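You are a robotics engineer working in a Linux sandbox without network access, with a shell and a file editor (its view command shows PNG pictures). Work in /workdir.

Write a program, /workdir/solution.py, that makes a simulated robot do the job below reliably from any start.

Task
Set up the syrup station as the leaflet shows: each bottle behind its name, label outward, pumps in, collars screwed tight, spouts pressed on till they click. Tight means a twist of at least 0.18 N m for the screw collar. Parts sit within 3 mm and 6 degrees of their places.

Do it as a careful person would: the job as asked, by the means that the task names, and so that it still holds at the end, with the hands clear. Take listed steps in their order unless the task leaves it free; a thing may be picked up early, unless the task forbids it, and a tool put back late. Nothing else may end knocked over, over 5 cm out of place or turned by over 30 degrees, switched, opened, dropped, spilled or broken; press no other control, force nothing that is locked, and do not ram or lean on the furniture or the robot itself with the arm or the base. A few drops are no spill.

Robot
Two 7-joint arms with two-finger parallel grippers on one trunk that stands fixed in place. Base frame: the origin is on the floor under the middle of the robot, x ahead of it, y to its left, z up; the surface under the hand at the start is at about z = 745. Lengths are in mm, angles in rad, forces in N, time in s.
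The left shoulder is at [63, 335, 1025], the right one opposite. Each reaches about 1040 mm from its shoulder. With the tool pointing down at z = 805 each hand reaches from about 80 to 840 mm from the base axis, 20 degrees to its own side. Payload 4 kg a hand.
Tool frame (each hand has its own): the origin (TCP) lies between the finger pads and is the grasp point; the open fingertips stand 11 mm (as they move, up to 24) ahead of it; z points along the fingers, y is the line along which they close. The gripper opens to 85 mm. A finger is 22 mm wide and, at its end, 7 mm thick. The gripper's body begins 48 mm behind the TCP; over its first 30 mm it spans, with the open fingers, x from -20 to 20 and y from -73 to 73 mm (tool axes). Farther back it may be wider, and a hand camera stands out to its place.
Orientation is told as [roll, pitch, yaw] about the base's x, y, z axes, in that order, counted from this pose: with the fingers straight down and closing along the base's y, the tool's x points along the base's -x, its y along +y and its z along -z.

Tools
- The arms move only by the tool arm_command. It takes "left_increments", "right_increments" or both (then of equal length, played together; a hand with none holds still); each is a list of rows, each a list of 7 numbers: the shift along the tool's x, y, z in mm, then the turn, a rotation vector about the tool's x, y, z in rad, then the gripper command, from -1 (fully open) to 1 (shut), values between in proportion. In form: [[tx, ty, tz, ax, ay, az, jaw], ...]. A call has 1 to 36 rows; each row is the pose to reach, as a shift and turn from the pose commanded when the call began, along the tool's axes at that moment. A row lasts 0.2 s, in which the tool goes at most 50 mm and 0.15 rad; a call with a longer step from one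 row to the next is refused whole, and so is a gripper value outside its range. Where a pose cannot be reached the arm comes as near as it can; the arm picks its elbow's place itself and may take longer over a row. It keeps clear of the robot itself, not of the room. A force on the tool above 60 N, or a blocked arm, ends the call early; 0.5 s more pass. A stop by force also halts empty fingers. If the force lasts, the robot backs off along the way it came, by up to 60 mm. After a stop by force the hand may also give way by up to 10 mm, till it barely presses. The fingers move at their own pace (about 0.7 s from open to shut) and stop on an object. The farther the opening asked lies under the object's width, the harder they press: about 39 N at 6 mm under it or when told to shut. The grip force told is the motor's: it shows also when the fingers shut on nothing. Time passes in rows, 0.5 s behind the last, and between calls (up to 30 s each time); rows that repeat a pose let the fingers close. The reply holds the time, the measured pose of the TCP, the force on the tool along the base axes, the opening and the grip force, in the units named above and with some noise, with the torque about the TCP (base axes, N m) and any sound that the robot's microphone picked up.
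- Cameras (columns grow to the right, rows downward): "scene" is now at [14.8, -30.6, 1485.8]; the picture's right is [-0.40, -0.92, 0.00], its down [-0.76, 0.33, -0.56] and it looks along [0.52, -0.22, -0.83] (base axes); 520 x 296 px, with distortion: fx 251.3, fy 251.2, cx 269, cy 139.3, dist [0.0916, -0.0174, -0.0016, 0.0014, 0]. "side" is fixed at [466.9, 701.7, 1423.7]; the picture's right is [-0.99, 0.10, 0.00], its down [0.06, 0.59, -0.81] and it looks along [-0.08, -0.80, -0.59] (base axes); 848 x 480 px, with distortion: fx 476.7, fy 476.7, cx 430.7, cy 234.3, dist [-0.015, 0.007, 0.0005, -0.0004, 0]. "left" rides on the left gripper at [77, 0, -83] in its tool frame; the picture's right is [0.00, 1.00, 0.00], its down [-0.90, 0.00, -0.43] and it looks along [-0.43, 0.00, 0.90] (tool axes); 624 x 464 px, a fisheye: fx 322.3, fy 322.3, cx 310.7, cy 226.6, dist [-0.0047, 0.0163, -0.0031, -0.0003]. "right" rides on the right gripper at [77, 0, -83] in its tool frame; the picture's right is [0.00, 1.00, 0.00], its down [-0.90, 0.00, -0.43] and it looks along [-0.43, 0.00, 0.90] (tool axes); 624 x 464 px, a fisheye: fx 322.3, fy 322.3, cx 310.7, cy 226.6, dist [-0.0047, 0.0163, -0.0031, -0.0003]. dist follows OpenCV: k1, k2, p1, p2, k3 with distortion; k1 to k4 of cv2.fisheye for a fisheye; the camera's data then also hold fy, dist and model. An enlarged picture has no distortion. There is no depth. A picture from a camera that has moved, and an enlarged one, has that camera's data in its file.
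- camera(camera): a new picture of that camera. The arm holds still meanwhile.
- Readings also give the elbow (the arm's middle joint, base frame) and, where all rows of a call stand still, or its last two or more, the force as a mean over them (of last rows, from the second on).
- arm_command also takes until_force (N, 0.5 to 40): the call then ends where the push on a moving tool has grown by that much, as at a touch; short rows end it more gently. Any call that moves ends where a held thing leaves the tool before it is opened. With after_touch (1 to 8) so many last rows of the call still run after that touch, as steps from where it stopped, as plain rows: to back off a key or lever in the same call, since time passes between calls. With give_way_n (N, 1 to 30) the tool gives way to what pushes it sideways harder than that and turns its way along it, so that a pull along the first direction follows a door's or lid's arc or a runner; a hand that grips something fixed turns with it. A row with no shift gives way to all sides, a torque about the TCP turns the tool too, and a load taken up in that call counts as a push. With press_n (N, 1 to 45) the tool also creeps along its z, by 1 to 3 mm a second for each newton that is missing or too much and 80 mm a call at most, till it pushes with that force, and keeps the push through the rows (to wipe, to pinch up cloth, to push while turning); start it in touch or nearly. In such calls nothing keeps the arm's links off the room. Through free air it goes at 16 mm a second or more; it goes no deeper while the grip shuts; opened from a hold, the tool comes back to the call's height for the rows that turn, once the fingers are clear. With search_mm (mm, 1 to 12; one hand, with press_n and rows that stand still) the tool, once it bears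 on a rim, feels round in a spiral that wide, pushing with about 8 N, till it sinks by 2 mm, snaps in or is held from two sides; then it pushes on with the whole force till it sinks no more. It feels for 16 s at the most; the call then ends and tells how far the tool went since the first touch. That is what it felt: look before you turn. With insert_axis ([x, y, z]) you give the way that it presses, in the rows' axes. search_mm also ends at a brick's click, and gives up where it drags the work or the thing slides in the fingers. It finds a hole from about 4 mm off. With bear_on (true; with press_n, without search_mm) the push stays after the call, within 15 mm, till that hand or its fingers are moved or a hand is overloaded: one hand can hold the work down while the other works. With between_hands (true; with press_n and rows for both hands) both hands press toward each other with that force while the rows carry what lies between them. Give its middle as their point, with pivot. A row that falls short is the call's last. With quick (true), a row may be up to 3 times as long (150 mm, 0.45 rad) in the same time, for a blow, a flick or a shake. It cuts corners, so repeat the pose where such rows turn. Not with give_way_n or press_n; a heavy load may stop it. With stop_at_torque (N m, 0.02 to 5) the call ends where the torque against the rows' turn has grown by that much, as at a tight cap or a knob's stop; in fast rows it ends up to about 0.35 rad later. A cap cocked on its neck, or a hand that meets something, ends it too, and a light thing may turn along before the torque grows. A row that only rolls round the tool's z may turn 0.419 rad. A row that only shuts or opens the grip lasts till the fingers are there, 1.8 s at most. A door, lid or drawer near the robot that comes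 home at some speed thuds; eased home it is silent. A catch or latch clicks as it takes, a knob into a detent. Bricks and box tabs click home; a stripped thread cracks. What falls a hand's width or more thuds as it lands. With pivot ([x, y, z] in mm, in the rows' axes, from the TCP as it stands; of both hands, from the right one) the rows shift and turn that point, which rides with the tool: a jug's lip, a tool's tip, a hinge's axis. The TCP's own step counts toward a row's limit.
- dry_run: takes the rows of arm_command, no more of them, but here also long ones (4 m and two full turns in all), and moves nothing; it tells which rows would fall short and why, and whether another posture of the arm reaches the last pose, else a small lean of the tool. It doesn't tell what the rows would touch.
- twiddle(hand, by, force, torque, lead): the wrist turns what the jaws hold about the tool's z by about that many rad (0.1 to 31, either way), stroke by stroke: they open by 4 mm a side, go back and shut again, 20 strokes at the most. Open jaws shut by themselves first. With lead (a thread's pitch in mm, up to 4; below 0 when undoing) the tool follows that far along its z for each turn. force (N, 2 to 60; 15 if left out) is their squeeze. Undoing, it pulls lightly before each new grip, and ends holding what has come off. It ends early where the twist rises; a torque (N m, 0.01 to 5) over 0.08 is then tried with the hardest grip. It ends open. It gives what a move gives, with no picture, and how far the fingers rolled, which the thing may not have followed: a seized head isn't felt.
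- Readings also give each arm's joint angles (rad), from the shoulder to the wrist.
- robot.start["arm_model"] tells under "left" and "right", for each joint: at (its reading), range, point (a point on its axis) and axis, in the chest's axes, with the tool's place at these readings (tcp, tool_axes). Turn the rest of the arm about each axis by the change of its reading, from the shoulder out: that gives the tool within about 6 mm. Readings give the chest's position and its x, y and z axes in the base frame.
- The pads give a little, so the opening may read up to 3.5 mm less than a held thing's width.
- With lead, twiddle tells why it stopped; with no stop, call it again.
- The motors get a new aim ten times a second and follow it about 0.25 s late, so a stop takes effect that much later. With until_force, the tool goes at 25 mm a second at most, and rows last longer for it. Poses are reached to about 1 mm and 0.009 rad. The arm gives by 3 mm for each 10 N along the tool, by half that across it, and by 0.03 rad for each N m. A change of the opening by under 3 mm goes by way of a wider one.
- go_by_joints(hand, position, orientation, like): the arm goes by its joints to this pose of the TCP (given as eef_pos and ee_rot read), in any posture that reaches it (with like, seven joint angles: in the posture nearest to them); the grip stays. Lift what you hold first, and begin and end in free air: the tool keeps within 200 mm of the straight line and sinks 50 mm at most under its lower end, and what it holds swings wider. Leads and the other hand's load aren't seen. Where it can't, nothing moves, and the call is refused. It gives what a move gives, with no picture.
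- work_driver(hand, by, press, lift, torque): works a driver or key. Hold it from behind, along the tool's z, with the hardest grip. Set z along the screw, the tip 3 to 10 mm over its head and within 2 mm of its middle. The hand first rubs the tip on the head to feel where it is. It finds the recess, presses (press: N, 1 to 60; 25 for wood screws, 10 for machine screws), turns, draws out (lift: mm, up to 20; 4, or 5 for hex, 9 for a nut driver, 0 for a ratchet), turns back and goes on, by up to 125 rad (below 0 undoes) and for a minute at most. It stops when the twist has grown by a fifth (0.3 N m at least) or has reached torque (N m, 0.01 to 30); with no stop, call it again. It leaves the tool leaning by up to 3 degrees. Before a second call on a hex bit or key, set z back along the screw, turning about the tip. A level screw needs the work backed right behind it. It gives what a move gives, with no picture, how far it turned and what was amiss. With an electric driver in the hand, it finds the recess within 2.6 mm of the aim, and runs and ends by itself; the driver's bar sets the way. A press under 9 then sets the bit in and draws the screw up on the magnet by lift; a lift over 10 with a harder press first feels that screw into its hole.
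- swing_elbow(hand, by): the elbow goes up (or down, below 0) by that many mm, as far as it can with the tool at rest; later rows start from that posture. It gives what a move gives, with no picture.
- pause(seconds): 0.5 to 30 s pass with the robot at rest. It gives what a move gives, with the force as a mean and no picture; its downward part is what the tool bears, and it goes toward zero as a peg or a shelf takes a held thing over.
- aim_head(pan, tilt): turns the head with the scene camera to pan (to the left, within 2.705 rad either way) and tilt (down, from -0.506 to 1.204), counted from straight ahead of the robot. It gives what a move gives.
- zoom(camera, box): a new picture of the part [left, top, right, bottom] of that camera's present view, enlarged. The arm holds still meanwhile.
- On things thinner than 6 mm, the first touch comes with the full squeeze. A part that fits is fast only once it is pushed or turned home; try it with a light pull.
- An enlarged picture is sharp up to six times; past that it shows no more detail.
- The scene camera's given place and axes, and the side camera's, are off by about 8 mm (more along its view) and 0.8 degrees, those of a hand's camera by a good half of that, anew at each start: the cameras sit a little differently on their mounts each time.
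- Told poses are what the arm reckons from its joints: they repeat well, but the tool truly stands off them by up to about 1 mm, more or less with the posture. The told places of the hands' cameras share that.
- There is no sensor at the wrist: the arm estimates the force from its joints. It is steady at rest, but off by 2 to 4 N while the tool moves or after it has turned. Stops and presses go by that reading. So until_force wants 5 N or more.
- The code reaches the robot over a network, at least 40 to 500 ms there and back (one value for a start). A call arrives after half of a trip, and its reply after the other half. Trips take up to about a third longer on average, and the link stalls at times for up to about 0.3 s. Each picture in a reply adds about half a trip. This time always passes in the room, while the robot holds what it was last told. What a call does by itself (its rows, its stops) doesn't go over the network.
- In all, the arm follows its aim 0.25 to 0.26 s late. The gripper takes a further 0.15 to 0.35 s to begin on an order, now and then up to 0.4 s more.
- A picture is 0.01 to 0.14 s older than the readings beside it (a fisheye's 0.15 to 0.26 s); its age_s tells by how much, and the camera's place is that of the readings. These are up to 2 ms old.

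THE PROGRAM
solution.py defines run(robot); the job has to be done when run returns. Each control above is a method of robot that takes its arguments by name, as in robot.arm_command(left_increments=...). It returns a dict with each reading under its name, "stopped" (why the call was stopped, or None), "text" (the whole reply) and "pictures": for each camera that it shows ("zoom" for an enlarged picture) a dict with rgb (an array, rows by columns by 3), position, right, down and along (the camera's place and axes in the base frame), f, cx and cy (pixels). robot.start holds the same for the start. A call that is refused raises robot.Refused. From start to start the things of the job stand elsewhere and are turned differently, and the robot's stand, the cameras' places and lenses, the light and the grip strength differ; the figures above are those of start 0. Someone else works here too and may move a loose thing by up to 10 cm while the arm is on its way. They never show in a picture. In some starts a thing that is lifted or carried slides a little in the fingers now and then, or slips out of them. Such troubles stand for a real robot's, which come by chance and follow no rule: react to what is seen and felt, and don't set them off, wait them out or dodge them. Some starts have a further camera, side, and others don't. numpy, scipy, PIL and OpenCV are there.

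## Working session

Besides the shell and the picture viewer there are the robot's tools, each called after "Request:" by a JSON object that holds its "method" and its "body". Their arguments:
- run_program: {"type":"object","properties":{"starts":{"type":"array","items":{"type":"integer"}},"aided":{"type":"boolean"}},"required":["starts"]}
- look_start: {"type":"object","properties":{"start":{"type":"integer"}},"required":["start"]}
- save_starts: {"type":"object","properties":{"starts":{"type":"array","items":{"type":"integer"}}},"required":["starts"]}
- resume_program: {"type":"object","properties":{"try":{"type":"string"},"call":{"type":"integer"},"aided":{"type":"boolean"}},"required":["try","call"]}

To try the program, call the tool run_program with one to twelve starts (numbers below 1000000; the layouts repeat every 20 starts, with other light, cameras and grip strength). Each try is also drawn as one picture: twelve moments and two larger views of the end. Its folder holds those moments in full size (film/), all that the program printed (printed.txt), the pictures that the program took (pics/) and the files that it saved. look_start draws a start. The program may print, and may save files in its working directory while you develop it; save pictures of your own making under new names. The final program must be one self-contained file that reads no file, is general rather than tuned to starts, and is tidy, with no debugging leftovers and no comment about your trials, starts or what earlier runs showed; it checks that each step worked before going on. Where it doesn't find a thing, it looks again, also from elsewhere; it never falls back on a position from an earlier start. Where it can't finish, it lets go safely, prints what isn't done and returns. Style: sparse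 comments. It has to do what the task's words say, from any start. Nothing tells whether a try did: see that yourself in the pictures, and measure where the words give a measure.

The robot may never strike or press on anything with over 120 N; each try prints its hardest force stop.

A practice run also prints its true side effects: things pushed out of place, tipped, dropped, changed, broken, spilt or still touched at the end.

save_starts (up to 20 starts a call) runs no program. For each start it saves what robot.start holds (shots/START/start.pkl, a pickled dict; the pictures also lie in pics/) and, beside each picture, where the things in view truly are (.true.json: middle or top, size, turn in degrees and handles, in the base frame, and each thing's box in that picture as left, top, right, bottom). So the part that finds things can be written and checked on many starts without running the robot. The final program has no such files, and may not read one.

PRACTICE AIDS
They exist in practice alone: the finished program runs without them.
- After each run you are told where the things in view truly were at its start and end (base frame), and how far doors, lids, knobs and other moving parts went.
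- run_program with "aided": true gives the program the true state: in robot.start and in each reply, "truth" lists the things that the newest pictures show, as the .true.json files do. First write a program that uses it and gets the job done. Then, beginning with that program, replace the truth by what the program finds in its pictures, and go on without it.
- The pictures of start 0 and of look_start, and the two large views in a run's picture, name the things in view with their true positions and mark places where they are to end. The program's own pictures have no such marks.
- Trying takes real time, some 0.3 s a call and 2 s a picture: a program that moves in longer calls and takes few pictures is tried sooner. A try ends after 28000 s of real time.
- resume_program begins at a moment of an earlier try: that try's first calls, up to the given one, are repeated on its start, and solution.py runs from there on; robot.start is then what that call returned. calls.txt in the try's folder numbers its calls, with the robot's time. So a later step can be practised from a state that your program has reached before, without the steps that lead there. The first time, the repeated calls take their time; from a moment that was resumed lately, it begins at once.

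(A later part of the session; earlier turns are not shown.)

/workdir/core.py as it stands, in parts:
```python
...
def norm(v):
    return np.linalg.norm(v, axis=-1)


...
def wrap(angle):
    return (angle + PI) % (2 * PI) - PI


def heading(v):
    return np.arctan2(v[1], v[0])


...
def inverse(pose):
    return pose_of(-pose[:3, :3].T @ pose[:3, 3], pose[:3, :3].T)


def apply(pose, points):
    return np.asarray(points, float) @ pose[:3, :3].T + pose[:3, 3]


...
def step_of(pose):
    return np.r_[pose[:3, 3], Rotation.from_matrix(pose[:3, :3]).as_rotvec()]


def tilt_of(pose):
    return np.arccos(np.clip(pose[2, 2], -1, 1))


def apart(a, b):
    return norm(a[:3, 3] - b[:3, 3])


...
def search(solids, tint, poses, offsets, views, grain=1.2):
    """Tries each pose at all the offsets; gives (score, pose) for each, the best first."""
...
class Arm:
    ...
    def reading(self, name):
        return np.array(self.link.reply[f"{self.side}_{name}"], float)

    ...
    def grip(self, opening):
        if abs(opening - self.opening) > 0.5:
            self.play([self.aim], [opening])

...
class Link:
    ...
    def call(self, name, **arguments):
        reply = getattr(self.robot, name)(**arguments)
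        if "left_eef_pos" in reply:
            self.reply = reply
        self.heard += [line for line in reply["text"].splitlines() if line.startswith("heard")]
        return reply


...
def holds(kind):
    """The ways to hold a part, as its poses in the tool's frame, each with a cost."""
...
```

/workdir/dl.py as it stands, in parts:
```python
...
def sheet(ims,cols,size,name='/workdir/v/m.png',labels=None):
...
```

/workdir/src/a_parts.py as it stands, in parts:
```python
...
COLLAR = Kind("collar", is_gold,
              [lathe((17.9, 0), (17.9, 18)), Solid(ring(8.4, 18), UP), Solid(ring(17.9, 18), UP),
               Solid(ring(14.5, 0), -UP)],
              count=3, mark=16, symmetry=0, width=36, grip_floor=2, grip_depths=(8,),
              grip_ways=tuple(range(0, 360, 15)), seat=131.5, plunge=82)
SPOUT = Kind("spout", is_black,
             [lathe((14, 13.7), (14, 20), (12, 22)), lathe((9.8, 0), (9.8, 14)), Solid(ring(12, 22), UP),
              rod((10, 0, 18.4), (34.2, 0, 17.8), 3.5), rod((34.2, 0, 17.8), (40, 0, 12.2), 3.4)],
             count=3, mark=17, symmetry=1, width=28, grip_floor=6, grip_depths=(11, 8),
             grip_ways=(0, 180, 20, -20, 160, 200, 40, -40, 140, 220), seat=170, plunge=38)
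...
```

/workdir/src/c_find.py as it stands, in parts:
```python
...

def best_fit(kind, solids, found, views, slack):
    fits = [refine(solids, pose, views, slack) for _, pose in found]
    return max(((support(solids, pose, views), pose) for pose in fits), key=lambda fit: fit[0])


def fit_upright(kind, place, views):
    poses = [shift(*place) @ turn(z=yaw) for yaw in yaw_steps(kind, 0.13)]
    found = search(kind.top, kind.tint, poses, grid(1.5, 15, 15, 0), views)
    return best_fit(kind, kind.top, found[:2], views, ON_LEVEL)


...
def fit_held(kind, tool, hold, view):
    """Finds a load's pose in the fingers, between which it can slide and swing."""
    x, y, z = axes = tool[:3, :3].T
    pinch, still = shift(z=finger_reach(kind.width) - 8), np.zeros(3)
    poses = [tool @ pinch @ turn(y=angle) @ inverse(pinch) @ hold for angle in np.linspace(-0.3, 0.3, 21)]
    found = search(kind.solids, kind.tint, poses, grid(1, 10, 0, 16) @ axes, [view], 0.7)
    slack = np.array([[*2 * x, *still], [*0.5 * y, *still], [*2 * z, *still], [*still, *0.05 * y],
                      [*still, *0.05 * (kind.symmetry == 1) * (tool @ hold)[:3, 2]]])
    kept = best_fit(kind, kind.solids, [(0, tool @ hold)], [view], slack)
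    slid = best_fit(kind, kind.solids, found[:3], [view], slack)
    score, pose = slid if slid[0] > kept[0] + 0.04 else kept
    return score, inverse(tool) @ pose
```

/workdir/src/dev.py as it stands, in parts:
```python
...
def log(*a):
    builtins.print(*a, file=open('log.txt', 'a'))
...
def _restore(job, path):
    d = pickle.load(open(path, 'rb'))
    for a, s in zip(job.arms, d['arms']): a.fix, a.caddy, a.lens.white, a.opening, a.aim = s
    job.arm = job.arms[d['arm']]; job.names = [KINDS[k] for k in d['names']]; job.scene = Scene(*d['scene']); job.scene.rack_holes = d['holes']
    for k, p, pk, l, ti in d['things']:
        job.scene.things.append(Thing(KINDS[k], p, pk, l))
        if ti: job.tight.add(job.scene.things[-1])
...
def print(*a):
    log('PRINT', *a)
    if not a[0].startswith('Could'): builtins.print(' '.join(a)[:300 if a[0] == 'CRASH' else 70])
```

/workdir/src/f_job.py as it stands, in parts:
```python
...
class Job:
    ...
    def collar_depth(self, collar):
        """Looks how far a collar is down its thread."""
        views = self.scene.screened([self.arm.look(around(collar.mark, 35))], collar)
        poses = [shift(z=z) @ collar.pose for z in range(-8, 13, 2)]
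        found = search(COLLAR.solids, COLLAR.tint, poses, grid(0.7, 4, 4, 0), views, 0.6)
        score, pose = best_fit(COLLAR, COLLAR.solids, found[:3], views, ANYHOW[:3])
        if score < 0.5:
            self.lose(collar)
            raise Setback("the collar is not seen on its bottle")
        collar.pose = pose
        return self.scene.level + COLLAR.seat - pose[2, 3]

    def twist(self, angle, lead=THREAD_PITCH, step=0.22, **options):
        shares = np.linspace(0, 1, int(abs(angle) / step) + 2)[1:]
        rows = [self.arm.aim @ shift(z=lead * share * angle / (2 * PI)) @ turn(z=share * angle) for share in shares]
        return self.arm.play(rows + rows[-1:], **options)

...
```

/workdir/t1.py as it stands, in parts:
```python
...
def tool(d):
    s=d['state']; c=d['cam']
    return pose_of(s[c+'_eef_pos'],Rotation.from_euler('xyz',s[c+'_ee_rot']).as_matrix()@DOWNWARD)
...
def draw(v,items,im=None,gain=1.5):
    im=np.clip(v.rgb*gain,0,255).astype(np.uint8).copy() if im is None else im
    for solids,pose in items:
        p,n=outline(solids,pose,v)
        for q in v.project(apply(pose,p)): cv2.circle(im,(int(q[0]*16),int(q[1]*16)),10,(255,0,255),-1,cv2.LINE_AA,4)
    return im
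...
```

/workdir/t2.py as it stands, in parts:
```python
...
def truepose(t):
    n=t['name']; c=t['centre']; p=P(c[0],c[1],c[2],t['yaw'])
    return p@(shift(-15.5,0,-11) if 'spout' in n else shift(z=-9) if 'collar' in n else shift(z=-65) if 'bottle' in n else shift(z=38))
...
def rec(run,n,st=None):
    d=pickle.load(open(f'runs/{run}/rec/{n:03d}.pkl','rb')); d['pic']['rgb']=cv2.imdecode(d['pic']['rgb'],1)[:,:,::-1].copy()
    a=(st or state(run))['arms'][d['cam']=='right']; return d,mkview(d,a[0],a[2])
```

```bash
cd /workdir && cat > src/x_curve.py <<'EOF'
def dev_run(tap):
    import glob
    job = Job(tap)
    run = '012_start0' if tap.start['left_finger_gap'] > 70 or tap.start['left_eef_pos'][2] > 1000 else '012_start2'
    _restore(job, {'012_start0': '/workdir/runs/012_start0/rec/state_156.st', '012_start2': '/workdir/runs/012_start2/rec/state_100.st'}[run])
    arm = job.arm; arm.aim = arm.pose; arm.opening = 48
    def true_yaw():
        job.link.call('camera', camera=arm.side)
        return [t['yaw'] for t in tap.truth if 'collar' in t['name'] and t['centre'][2] > 880]
    def samples(n=5):
        out = []
        for _ in range(n):
            job.link.call('pause', seconds=0.5); out.append((arm.reading('ft_torque')[2], arm.reading('ee_rot')[2]))
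        return np.array(out)
    log('YAW0', true_yaw())
    for step in [0.9] + [0.09] * 13 + [0.2] * 4:
        arm.grip(0); job.twist(step, 0, 0.1)
        a = samples(); g = arm.gap; arm.grip(48); b = samples()
        log('CURVE', true_yaw(), 'Tz %.3f' % (a - b)[:, 0].mean(), 'sd %.3f' % np.mean([a[:, 0].std(ddof=1), b[:, 0].std(ddof=1)]), 'spring %.3f' % ((a - b)[:, 1].mean() / 0.03), 'gap', g, ((a[:, 1] - b[-1, 1]) * 1000).round(), ((b[:, 1] - b[-1, 1]) * 1000).round())
EOF
ls runs/012_start{0,2}/rec/*.st; ./cl 012_start2 119 122; sed -n '177,179p' runs/012_start0/calls.txt | cut -c1-100;  ./mk dev src/x_curve.py; grep found runs/012_start0/log.txt runs/012_start4/log.txt runs/011_start0/log.txt | grep pump
```

```text
runs/012_start0/rec/state_039.st
runs/012_start0/rec/state_072.st
runs/012_start0/rec/state_099.st
runs/012_start0/rec/state_140.st
runs/012_start0/rec/state_156.st
runs/012_start0/rec/state_192.st
runs/012_start0/rec/state_277.st
runs/012_start2/rec/state_024.st
runs/012_start2/rec/state_038.st
runs/012_start2/rec/state_064.st
runs/012_start2/rec/state_084.st
runs/012_start2/rec/state_100.st
runs/012_start2/rec/state_234.st
runs/012_start2/rec/state_327.st
119 l t 237.1  p [475.5 -5.7 906.9] y-0.084 F [-4.3 0.0 -1.3] Tz -0.03 gap 48.1 0.0 q7 2.419
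120 pause r t 238.3 {seconds: 0.5} p [298.8 -389.0 1065.6] y1.597 F [-0.1 -2.5 -1.0] Tz -0.03 gap 85.1 0.0 q7 -1.473
121 l t 242.5  p [475.9 -6.3 906.5] y-2.62 F [-1.3 0.0 1.1] Tz 0.16 gap 48.1 0.2 q7 -0.817
122 l t 244.5  p [475.4 -5.7 906.4] y-2.62 F [-2.3 0.8 -0.9] Tz 0.01 gap 36.1 20.7 q7 -0.815
177 363.1 s arm_command
178 364.3 s arm_command
179 367.7 s arm_command
1427 core.py
runs/012_start0/log.txt:     found#16 pump [ 524.3 -320.6  884.1]/0 err [-0.7 -0.6  1.1] yaw -0.0 tilt 0
runs/012_start0/log.txt:     found#23 pump [ 525.1 -374.7  883. ]/0 err [0.1 0.3 0. ] yaw 0.0 tilt 0
runs/012_start4/log.txt:     found#23 pump [ 626.1 -373.7  882.8]/0 err [ 1.1  1.3 -0.2] yaw -0.0 tilt 0
runs/012_start4/log.txt:     found#23 pump [ 625.8 -318.4  882.8]/0 err [ 0.8  1.6 -0.2] yaw 0.0 tilt 0
runs/012_start4/log.txt:     found#126 pump [ 626.8 -429.9  882.8]/0 err [ 1.8  0.1 -0.2] yaw 0.0 tilt 0
runs/011_start0/log.txt:     found#16 pump [ 524.6 -320.9  883.7]/0 err [-0.4 -0.9  0.7] yaw 0.0 tilt 0
runs/011_start0/log.txt:     found#23 pump [ 525.2 -374.5  883.1]/0 err [0.2 0.5 0.1] yaw 0.0 tilt 0
runs/011_start0/log.txt:     found#171 pump [ 525.4 -430.5  883.1]/0 err [ 0.4 -0.5  0.1] yaw 0.0 tilt 0
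```

Request:
{"method": "resume_program", "body": {"try": "012_start0", "call": 177, "aided": true}}

```text
start 0: the program ran to its end; ended at 638 s after 255 calls; force stops 0; side effects: none; picture: runs/013_start0/film.png
truly, at the start (base frame, mm): caramel syrup bottle middle [419.0, 132.0, 822.0], turned -170.0 degrees; syrup pump middle [525.0, -320.0, 845.0], turned -90.0 degrees; mint syrup bottle middle [510.0, 80.0, 822.0], turned -102.0 degrees; syrup pump middle [525.0, -375.0, 845.0], turned -90.0 degrees; raspberry syrup bottle middle [365.0, 65.0, 822.0], turned -85.0 degrees; syrup pump middle [525.0, -430.0, 845.0], turned -90.0 degrees; screw collar middle [430.0, -295.0, 766.0], turned -90.0 degrees; pump spout middle [345.0, -295.0, 768.0], turned -90.0 degrees; screw collar middle [430.0, -363.0, 766.0], turned -90.0 degrees; pump spout middle [345.0, -363.0, 768.0], turned -90.0 degrees; screw collar middle [430.0, -431.0, 766.0], turned -90.0 degrees; pump spout middle [345.0, -431.0, 768.0], turned -90.0 degrees; syrup caddy middle [475.0, -125.0, 775.0], turned -90.0 degrees; teal parts board middle [435.0, -125.0, 814.0], turned -90.0 degrees; syrup station leaflet middle [717.0, 127.0, 878.0], turned -95.0 degrees
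truly, at the end (base frame, mm): caramel syrup bottle middle [419.0, 132.0, 822.0], turned -170.0 degrees; syrup pump middle [475.0, -205.0, 857.0], turned -101.0 degrees; mint syrup bottle middle [510.0, 80.0, 822.0], turned -102.0 degrees; syrup pump middle [525.0, -375.0, 845.0], turned -90.0 degrees; raspberry syrup bottle middle [475.0, -204.0, 830.0], turned -92.0 degrees; syrup pump middle [525.0, -430.0, 845.0], turned -90.0 degrees; screw collar middle [475.0, -204.0, 891.0], turned -94.0 degrees; pump spout middle [345.0, -295.0, 768.0], turned -90.0 degrees; screw collar middle [430.0, -363.0, 766.0], turned -90.0 degrees; pump spout middle [345.0, -363.0, 768.0], turned -90.0 degrees; screw collar middle [430.0, -431.0, 766.0], turned -90.0 degrees; pump spout middle [345.0, -431.0, 768.0], turned -90.0 degrees; syrup caddy middle [475.0, -124.0, 775.0], turned -90.0 degrees; teal parts board middle [435.0, -125.0, 814.0], turned -90.0 degrees; syrup station leaflet middle [717.0, 127.0, 878.0], turned -95.0 degrees
```

Request:
{"method": "resume_program", "body": {"try": "012_start2", "call": 121, "aided": true}}

```text
start 2: the program ran to its end; ended at 547 s after 255 calls; force stops 0; side effects: none; picture: runs/014_start2/film.png
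truly, at the start (base frame, mm): caramel syrup bottle middle [408.0, 369.0, 822.0], turned -76.0 degrees; syrup pump middle [525.0, -120.0, 845.0], turned -90.0 degrees; mint syrup bottle middle [496.0, 294.0, 822.0], turned -102.0 degrees; syrup pump middle [525.0, -175.0, 845.0], turned -90.0 degrees; raspberry syrup bottle middle [357.0, 284.0, 822.0], turned -95.0 degrees; syrup pump middle [525.0, -230.0, 845.0], turned -90.0 degrees; screw collar middle [430.0, -95.0, 766.0], turned -90.0 degrees; pump spout middle [337.0, -90.0, 768.0], turned 2.0 degrees; screw collar middle [430.0, -163.0, 766.0], turned -90.0 degrees; pump spout middle [345.0, -163.0, 768.0], turned -90.0 degrees; screw collar middle [430.0, -231.0, 766.0], turned -90.0 degrees; pump spout middle [345.0, -231.0, 768.0], turned -90.0 degrees; syrup caddy middle [475.0, 75.0, 775.0], turned -90.0 degrees; teal parts board middle [435.0, 75.0, 814.0], turned -90.0 degrees; syrup station leaflet middle [703.0, 257.0, 878.0], turned -89.0 degrees
truly, at the end (base frame, mm): caramel syrup bottle middle [408.0, 369.0, 822.0], turned -76.0 degrees; syrup pump middle [475.0, -5.0, 857.0], turned -101.0 degrees; mint syrup bottle middle [496.0, 294.0, 822.0], turned -102.0 degrees; syrup pump middle [525.0, -175.0, 845.0], turned -90.0 degrees; raspberry syrup bottle middle [475.0, -5.0, 830.0], turned -92.0 degrees; syrup pump middle [525.0, -230.0, 845.0], turned -90.0 degrees; screw collar middle [475.0, -5.0, 891.0], turned -22.0 degrees; pump spout middle [337.0, -90.0, 768.0], turned 2.0 degrees; screw collar middle [430.0, -163.0, 766.0], turned -90.0 degrees; pump spout middle [345.0, -163.0, 768.0], turned -90.0 degrees; screw collar middle [430.0, -231.0, 766.0], turned -90.0 degrees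; pump spout middle [345.0, -231.0, 768.0], turned -90.0 degrees; syrup caddy middle [476.0, 75.0, 775.0], turned -90.0 degrees; teal parts board middle [435.0, 75.0, 814.0], turned -90.0 degrees; syrup station leaflet middle [703.0, 257.0, 878.0], turned -89.0 degrees
```

```bash
cd /workdir; cat runs/01[34]*/log.txt | cut -c1-150
```

```text
YAW0 [5.0]
CURVE [-45.0] Tz -0.026 sd 0.012 spring -0.053 gap 35.7 [-2. -2. -2. -2.  0.] [0. 0. 0. 0. 0.]
CURVE [-50.0] Tz -0.034 sd 0.022 spring -0.027 gap 35.7 [0. 0. 0. 0. 0.] [0. 0. 2. 2. 0.]
CURVE [-55.0] Tz 0.054 sd 0.012 spring -0.040 gap 35.1 [-2. -2. -2.  0.  0.] [0. 0. 0. 0. 0.]
CURVE [-61.0] Tz -0.032 sd 0.015 spring 0.000 gap 35.1 [0. 0. 0. 0. 0.] [0. 0. 0. 0. 0.]
CURVE [-65.0] Tz -0.052 sd 0.006 spring 0.000 gap 35.1 [0. 0. 0. 0. 0.] [0. 0. 0. 0. 0.]
CURVE [-71.0] Tz -0.012 sd 0.012 spring 0.000 gap 35.1 [0. 0. 0. 0. 0.] [0. 0. 0. 0. 0.]
CURVE [-76.0] Tz 0.032 sd 0.008 spring 0.013 gap 35.1 [2. 0. 0. 0. 0.] [0. 0. 0. 0. 0.]
CURVE [-81.0] Tz 0.032 sd 0.008 spring 0.307 gap 35.1 [10.  9.  9.  9.  9.] [0. 0. 0. 0. 0.]
CURVE [-85.0] Tz 0.238 sd 0.043 spring 0.227 gap 35.1 [8. 8. 6. 6. 6.] [0. 0. 0. 0. 0.]
CURVE [-89.0] Tz 0.252 sd 0.029 spring 0.213 gap 35.1 [10.  7.  5.  5.  5.] [0. 0. 0. 0. 0.]
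CURVE [-92.0] Tz 0.288 sd 0.052 spring 0.367 gap 35.7 [15. 13.  9.  9.  9.] [0. 0. 0. 0. 0.]
CURVE [-92.0] Tz 0.246 sd 0.045 spring 0.340 gap 36.0 [13. 11.  9.  9.  9.] [0. 0. 0. 0. 0.]
CURVE [-92.0] Tz 0.334 sd 0.029 spring 0.373 gap 36.0 [13. 11. 11. 11. 10.] [0. 0. 0. 0. 0.]
CURVE [-93.0] Tz 0.252 sd 0.038 spring 0.367 gap 35.7 [12. 12. 12. 10.  9.] [0. 0. 0. 0. 0.]
CURVE [-93.0] Tz 0.304 sd 0.034 spring 0.453 gap 35.7 [16. 14. 14. 12. 12.] [0. 0. 0. 0. 0.]
CURVE [-93.0] Tz 0.350 sd 0.034 spring 0.067 gap 35.7 [3. 3. 2. 2. 0.] [0. 0. 0. 0. 0.]
CURVE [-94.0] Tz 0.450 sd 0.065 spring 0.347 gap 35.7 [14. 12. 10.  8.  8.] [0. 0. 0. 0. 0.]
CURVE [-94.0] Tz 0.264 sd 0.018 spring 0.300 gap 35.7 [10.  8.  9.  9.  9.] [0. 0. 0. 0. 0.]
END t 638.2 calls 255 cpu 1.712297157 MB 109
YAW0 [71.0]
CURVE [19.0] Tz 0.094 sd 0.028 spring 0.000 gap 36.1 [0. 0. 0. 0. 0.] [0. 0. 0. 0. 0.]
CURVE [14.0] Tz -0.086 sd 0.028 spring 0.000 gap 36.1 [0. 0. 0. 0. 0.] [0. 0. 0. 0. 0.]
CURVE [9.0] Tz -0.092 sd 0.029 spring 0.000 gap 36.1 [0. 0. 0. 0. 0.] [0. 0. 0. 0. 0.]
CURVE [4.0] Tz -0.016 sd 0.030 spring 0.000 gap 36.1 [0. 0. 0. 0. 0.] [0. 0. 0. 0. 0.]
CURVE [-2.0] Tz -0.060 sd 0.026 spring 0.000 gap 36.1 [0. 0. 0. 0. 0.] [0. 0. 0. 0. 0.]
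CURVE [-7.0] Tz 0.002 sd 0.014 spring 0.000 gap 36.1 [0. 0. 0. 0. 0.] [0. 0. 0. 0. 0.]
CURVE [-12.0] Tz 0.090 sd 0.015 spring 0.300 gap 36.1 [9. 9. 9. 9. 9.] [0. 0. 0. 0. 0.]
CURVE [-17.0] Tz 0.186 sd 0.060 spring 0.300 gap 36.1 [9. 9. 9. 9. 9.] [0. 0. 0. 0. 0.]
CURVE [-17.0] Tz -0.104 sd 0.053 spring 0.053 gap 36.1 [4. 2. 2. 0. 0.] [0. 0. 0. 0. 0.]
CURVE [-17.0] Tz 0.104 sd 0.066 spring 0.053 gap 35.6 [4. 2. 2. 0. 0.] [0. 0. 0. 0. 0.]
CURVE [-18.0] Tz 0.184 sd 0.055 spring 0.027 gap 35.2 [2. 2. 0. 0. 0.] [0. 0. 0. 0. 0.]
CURVE [-20.0] Tz 0.046 sd 0.029 spring 0.293 gap 35.6 [10. 10.  8.  8.  8.] [0. 0. 0. 0. 0.]
CURVE [-21.0] Tz 0.172 sd 0.033 spring 0.060 gap 35.6 [3. 2. 2. 2. 0.] [0. 0. 0. 0. 0.]
CURVE [-21.0] Tz 0.168 sd 0.067 spring 0.060 gap 36.1 [ 3.  3.  3.  1. -1.] [0. 0. 0. 0. 0.]
CURVE [-21.0] Tz 0.260 sd 0.031 spring 0.040 gap 35.2 [2. 1. 1. 1. 1.] [0. 0. 0. 0. 0.]
CURVE [-22.0] Tz 0.226 sd 0.043 spring 0.233 gap 36.1 [9. 9. 7. 5. 5.] [0. 0. 0. 0. 0.]
CURVE [-22.0] Tz 0.146 sd 0.039 spring 0.047 gap 35.2 [3. 2. 2. 0. 0.] [0. 0. 0. 0. 0.]
CURVE [-22.0] Tz 0.072 sd 0.040 spring 0.093 gap 36.1 [6. 4. 2. 2. 0.] [0. 0. 0. 0. 0.]
END t 546.7 calls 255 cpu 1.624790255 MB 108
```

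```bash
cd /workdir && ./cl 012_start6 268 284; cat > t10.py <<'EOF'
from t2 import *
ims=[]
for run,n in (('012_start6',272),('012_start6',276),('012_start6',278),('012_start2',311),('012_start0',23),('012_start4',23)):
    d,v=rec(run,n)
    T=[t for t in d['truth'] if 'spout' in t['name']]
    t=min(T,key=lambda t:norm(np.array(t['centre'])-tool(d)[:3,3])); print(t)
    ims.append(draw(v,[(SPOUT.solids,truepose(t))] if n>100 else [],gain=2 if n>100 else 1.2))
sheet(ims,3,520)
EOF
python t10.py;  grep -i spou runs/012_start2/log.txt | tail -9 | cut -c1-150
```

```text
269 r t 590.7  p [524.9 -156.6 987.2] y1.204 F [-1.9 -2.2 -0.1] Tz -0.29 gap 39.5 0.1 q7 -1.997
270 r t 597.3  p [394.8 -233.9 866.8] y-2.079 F [-1.3 -2.0 0.3] Tz -0.04 gap 39.5 0.2 q7 0.826
273 r t 602.9 {U12} p [396.0 -234.5 787.3] y-2.096 F [0.0 1.0 1.5] Tz 0.16 gap 40.1 0.2 q7 0.826
274 r t 604.3  p [397.1 -235.8 789.8] y-2.098 F [1.3 -2.3 7.3] Tz -0.09 gap 27.9 34.7 q7 0.82
275 r t 606.5  p [395.1 -234.6 890.2] y-2.097 F [-0.4 0.6 -2.1] Tz -0.08 gap 27.9 34.7 q7 0.812
277 r t 609.8  p [524.8 -157.8 997.5] y3.138 F [0.3 1.0 -1.0] Tz 0.07 gap 27.9 34.4 q7 -0.239
280 r t 612.0  p [525.0 -154.7 997.6] y-3.073 F [1.0 -0.3 0.6] Tz 0.01 gap 27.9 34.2 q7 -0.159
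281 r t 615.0 {U12} p [524.8 -155.4 958.2] y-3.073 F [-1.4 -0.1 10.8] Tz 0.0 gap 27.9 34.9 q7 -0.152 [heard: snap]
282 r t 616.7  p [524.6 -155.4 958.2] y-3.073 F [0.5 0.9 -0.8] Tz -0.11 gap 40.1 0.0 q7 -0.155
283 r t 618.7  p [528.2 -154.7 1030.6] y-3.074 F [0.5 1.2 -0.6] Tz -0.05 gap 40.5 0.0 q7 -0.166
{'name': 'pump spout', 'centre': [387.0, -247.0, 768.0], 'size': [28.0, 59.0, 22.0], 'yaw': -30.0, 'tilt': 0, 'foot_top_z': [757.0, 779.0]}
{'name': 'pump spout', 'centre': [388.0, -247.0, 869.0], 'size': [28.0, 59.0, 22.0], 'yaw': -28.0, 'tilt': 5, 'foot_top_z': [856.0, 882.0]}
{'name': 'pump spout', 'centre': [510.0, -158.0, 977.0], 'size': [28.0, 59.0, 22.0], 'yaw': -88.0, 'tilt': 4, 'foot_top_z': [963.0, 990.0]}
{'name': 'pump spout', 'centre': [337.0, -91.0, 868.0], 'size': [28.0, 59.0, 22.0], 'yaw': 3.0, 'tilt': 0, 'foot_top_z': [857.0, 880.0]}
{'name': 'pump spout', 'centre': [345.0, -363.0, 768.0], 'size': [28.0, 59.0, 22.0], 'yaw': -90.0, 'tilt': 0, 'foot_top_z': [757.0, 779.0]}
{'name': 'pump spout', 'centre': [445.0, -363.0, 768.0], 'size': [28.0, 59.0, 22.0], 'yaw': -90.0, 'tilt': 0, 'foot_top_z': [757.0, 779.0]}
#303-303 t671 plan (spou[337. -74. 757.] [474.9  -4.1 927. ]/0) -> (l [ 0.   0.  29.5]/180 [  0.  80. 170.]/0) cpu 0.3
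     near#307 spou 0.88 moved [-0.8  0.1  0. ] err [-0.7  1.6  0. ] yaw 0.0 tilt 0
#303-309 t686 take (spou[336. -74. 757.] l [ 0.   0.  29.5]/180)  cpu 0.4
     held#311 spou 0.82 [-0.3 -0.1 29. ] d [-0.1  0.2 -0.5] [-0.  -0.8 -0.6] err [-0.1  1.9  0.6] yaw -0.3 tilt 0
     held#313 spou 0.78 [-0.3  0.8 29.2] d [0.  0.9 0.1] [ 0.  -0.  -0.1] err [ 2.1  0.2 -0.3] yaw -0.0 tilt 0
     held#318 spou 0.82 [ 1.6  0.8 28.8] d [ 1.9 -0.  -0.3] [-0.   4.9  0.1] err [ 1.9  0.1 -0.6] yaw -0.1 tilt 5
     held#322 spou 0.85 [ 2.3  0.8 28.4] d [ 0.7  0.1 -0.4] [0.  3.2 0.1] err [ 1.7  0.3 -0.5] yaw -0.1 tilt 3
     near#327 spou 0.76 moved [-1.5  0.7  0. ] err [1.6 0.3 0. ] yaw -0.2 tilt 0
#303-327 t710 install (spou (2))  cpu 2.1
```

View /workdir/v/m.png

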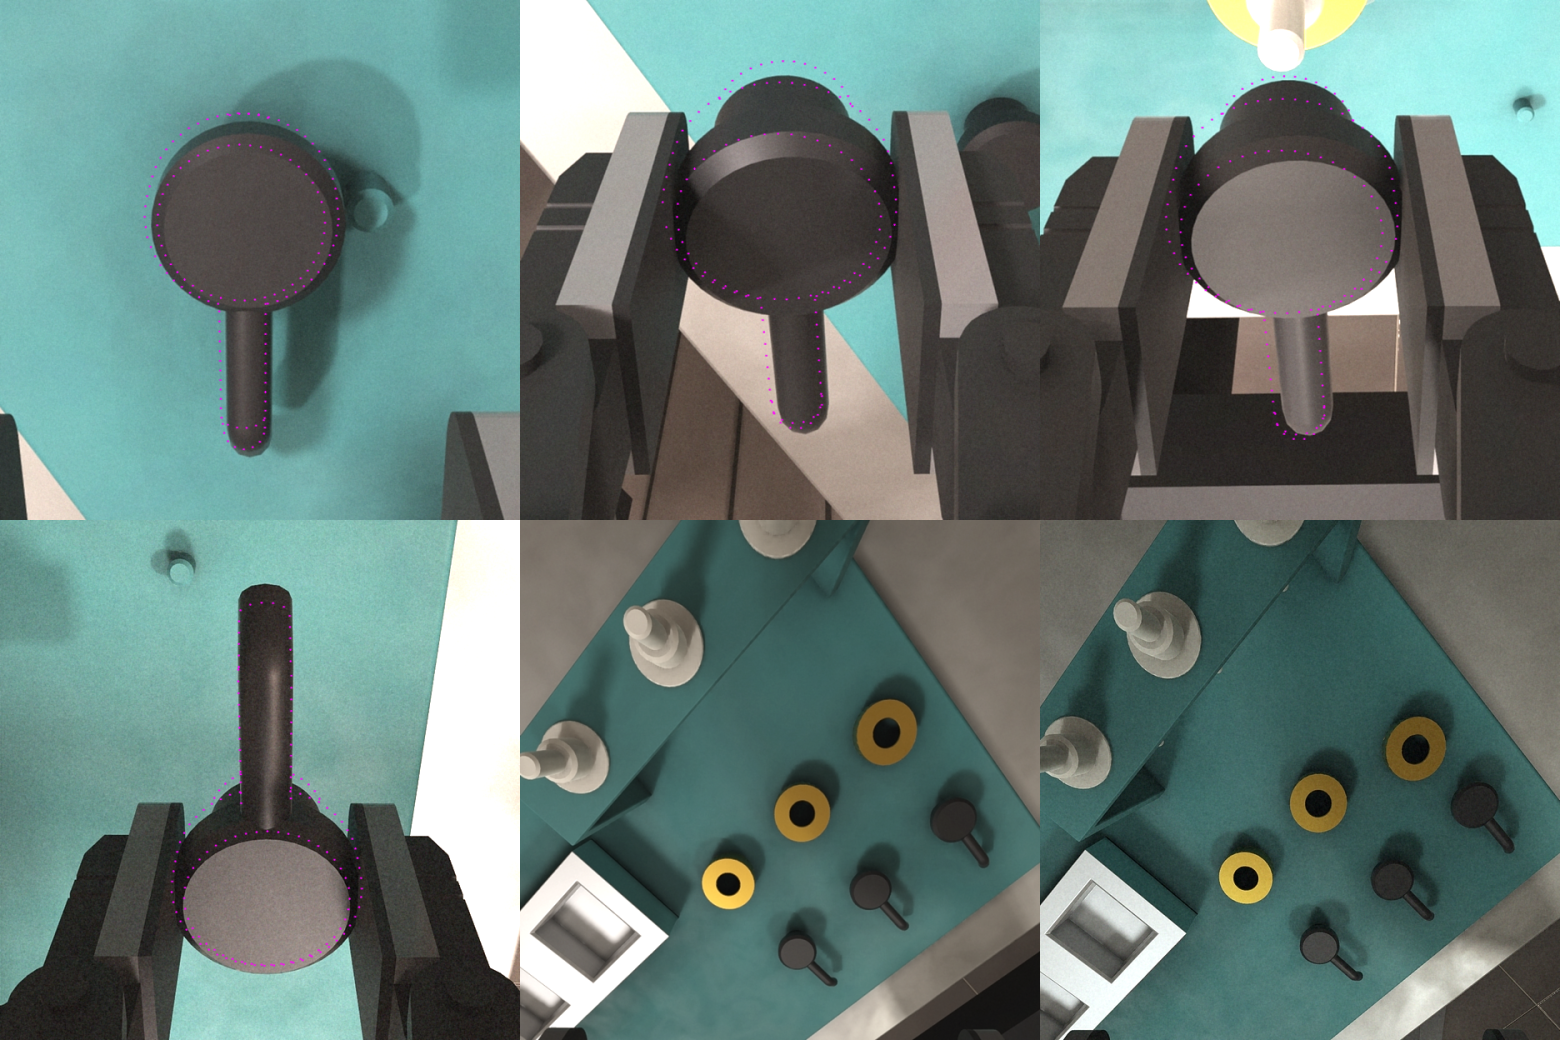

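```bash
cd /workdir && python - <<'EOF'
p='src/c_find.py'; s=open(p).read()
s=s.replace('''    slack = np.array([[*2 * x, *still], [*0.5 * y, *still], [*2 * z, *still], [*still, *0.05 * y],
                      [*still, *0.05 * (kind.symmetry == 1) * (tool @ hold)[:3, 2]]])
''','''    sway = np.r_[np.cross(x, (tool @ hold - tool @ pinch)[:3, 3]), x] * (0.05 if kind is SPOUT else 0.01)
    slack = np.array([[*2 * x, *still], [*0.5 * y, *still], [*2 * z, *still], [*still, *0.05 * y], sway,
                      [*still, *0.05 * (kind is SPOUT) * (tool @ hold)[:3, 2]]])
''')
s=s.replace("def best_fit(kind, solids,","def best_fit(solids,").replace("best_fit(kind, kind.","best_fit(kind.")
open(p,'w').write(s)
p='src/f_job.py'; s=open(p).read()
s=s.replace("best_fit(COLLAR, COLLAR.solids","best_fit(COLLAR.solids")
open(p,'w').write(s)
EOF
./mk; cat > t10.py <<'EOF'
from t2 import *
import re
ims=[]
for run in ('012_start6','012_start2','012_start0','012_start4','011_start16'):
  for l in open(f'runs/{run}/log.txt'):
    m=re.search(r'held#(\d+) spou',l)
    if not m: continue
    n=int(m.group(1)); d,v=rec(run,n)
    T=[t for t in d['truth'] if 'spout' in t['name']]
    t=min(T,key=lambda t:norm(np.array(t['centre'])-tool(d)[:3,3]))
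    tp=truepose(t); h0=inverse(tool(d))@tp
    h0=min((h for c,h in holds(SPOUT)),key=lambda h:abs(h-h0)[:3,:3].sum()+0.001*apart(h,h0))
    s,h=fit_held(SPOUT,tool(d),h0,v); p=tool(d)@h
    print(run,n,v.size,'%.2f'%s,'tilt %.1f'%np.degrees(tilt_of(p)),t['tilt'],'yaw err %.1f'%np.degrees(wrap(heading(p[:3,0])-heading(tp[:3,0]))),apply(p,[15,0,11])-t['centre'],np.degrees(step_of(h@inverse(h0))[3:]))
    if len(ims)<6: ims.append(draw(v,[(SPOUT.solids,p)],gain=2))
sheet(ims,3,420)
EOF
python t10.py
```

```text
1428 core.py
012_start6 276 [624 624] 0.81 tilt 4.5 5 yaw err 0.1 [-0.3  -1.44  0.34] [ 3.84  2.06 -2.31]
012_start6 278 [624 624] 0.84 tilt 3.9 4 yaw err -0.0 [-0.13 -0.77 -0.21] [ 3.9   2.07 -2.22]
012_start2 311 [624 624] 0.82 tilt 0.9 0 yaw err -0.3 [-0.08  1.54  0.59] [ 0.3  -0.74 -0.28]
012_start2 313 [624 624] 0.78 tilt 0.9 0 yaw err -0.1 [ 1.81  0.17 -0.27] [ 0.43 -0.67 -0.37]
012_start2 318 [624 624] 0.83 tilt 4.6 5 yaw err -0.3 [ 1.77  0.14 -0.84] [-0.59  3.71 -0.05]
012_start2 322 [624 624] 0.82 tilt 2.6 3 yaw err -0.3 [ 1.41  0.33 -0.66] [-0.55  7.    0.03]
012_start0 269 [624 624] 0.81 tilt 0.5 0 yaw err 0.2 [-0.2   0.11  0.15] [-0.22 -0.54  1.08]
012_start0 271 [624 624] 0.74 tilt 0.5 0 yaw err 0.2 [-0.57  0.31 -0.13] [-0.15 -0.53  1.19]
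012_start4 284 [624 624] 0.83 tilt 1.0 1 yaw err 0.7 [-0.14  0.33 -0.07] [-0.68 -0.73  0.33]
012_start4 286 [624 624] 0.80 tilt 0.9 1 yaw err 0.6 [-0.04  0.68  0.04] [-0.61 -0.65  0.47]
011_start16 349 [624 624] 0.77 tilt 0.5 0 yaw err 0.3 [ 0.33  0.63 -0.77] [-0.36 -0.54 -0.7 ]
011_start16 351 [624 624] 0.78 tilt 0.6 0 yaw err 0.3 [ 0.36  0.35 -0.03] [-0.26 -0.67 -0.64]
011_start16 353 [624 624] 0.79 tilt 2.7 2 yaw err 0.1 [ 0.42  0.18 -0.73] [ 0.1  -0.88 -0.73]
011_start16 355 [624 624] 0.75 tilt 2.0 2 yaw err 0.2 [ 1.18  0.45 -0.17] [-1.17  0.17 -0.67]
011_start16 368 [624 624] 0.81 tilt 0.8 0 yaw err -0.8 [-1.15 -0.19 -0.41] [ 0.23 -0.82 -0.45]
011_start16 370 [624 624] 0.82 tilt 0.7 0 yaw err -0.8 [-1.98 -0.75 -0.51] [ 0.24 -0.69 -0.45]
011_start16 372 [624 624] 0.83 tilt 0.8 0 yaw err -0.8 [-1.04  0.06 -0.41] [ 0.12 -0.82 -0.59]
011_start16 374 [624 624] 0.83 tilt 0.8 0 yaw err -0.6 [-1.11 -0.42 -0.24] [ 0.23 -0.77 -0.67]
011_start16 387 [624 624] 0.76 tilt 0.6 0 yaw err -0.0 [-0.88 -0.17 -0.76] [ 0.52 -0.29 -1.01]
011_start16 389 [624 624] 0.76 tilt 1.0 0 yaw err 0.4 [-0.77 -0.29  0.03] [ 0.3  -0.26 -1.06]
```

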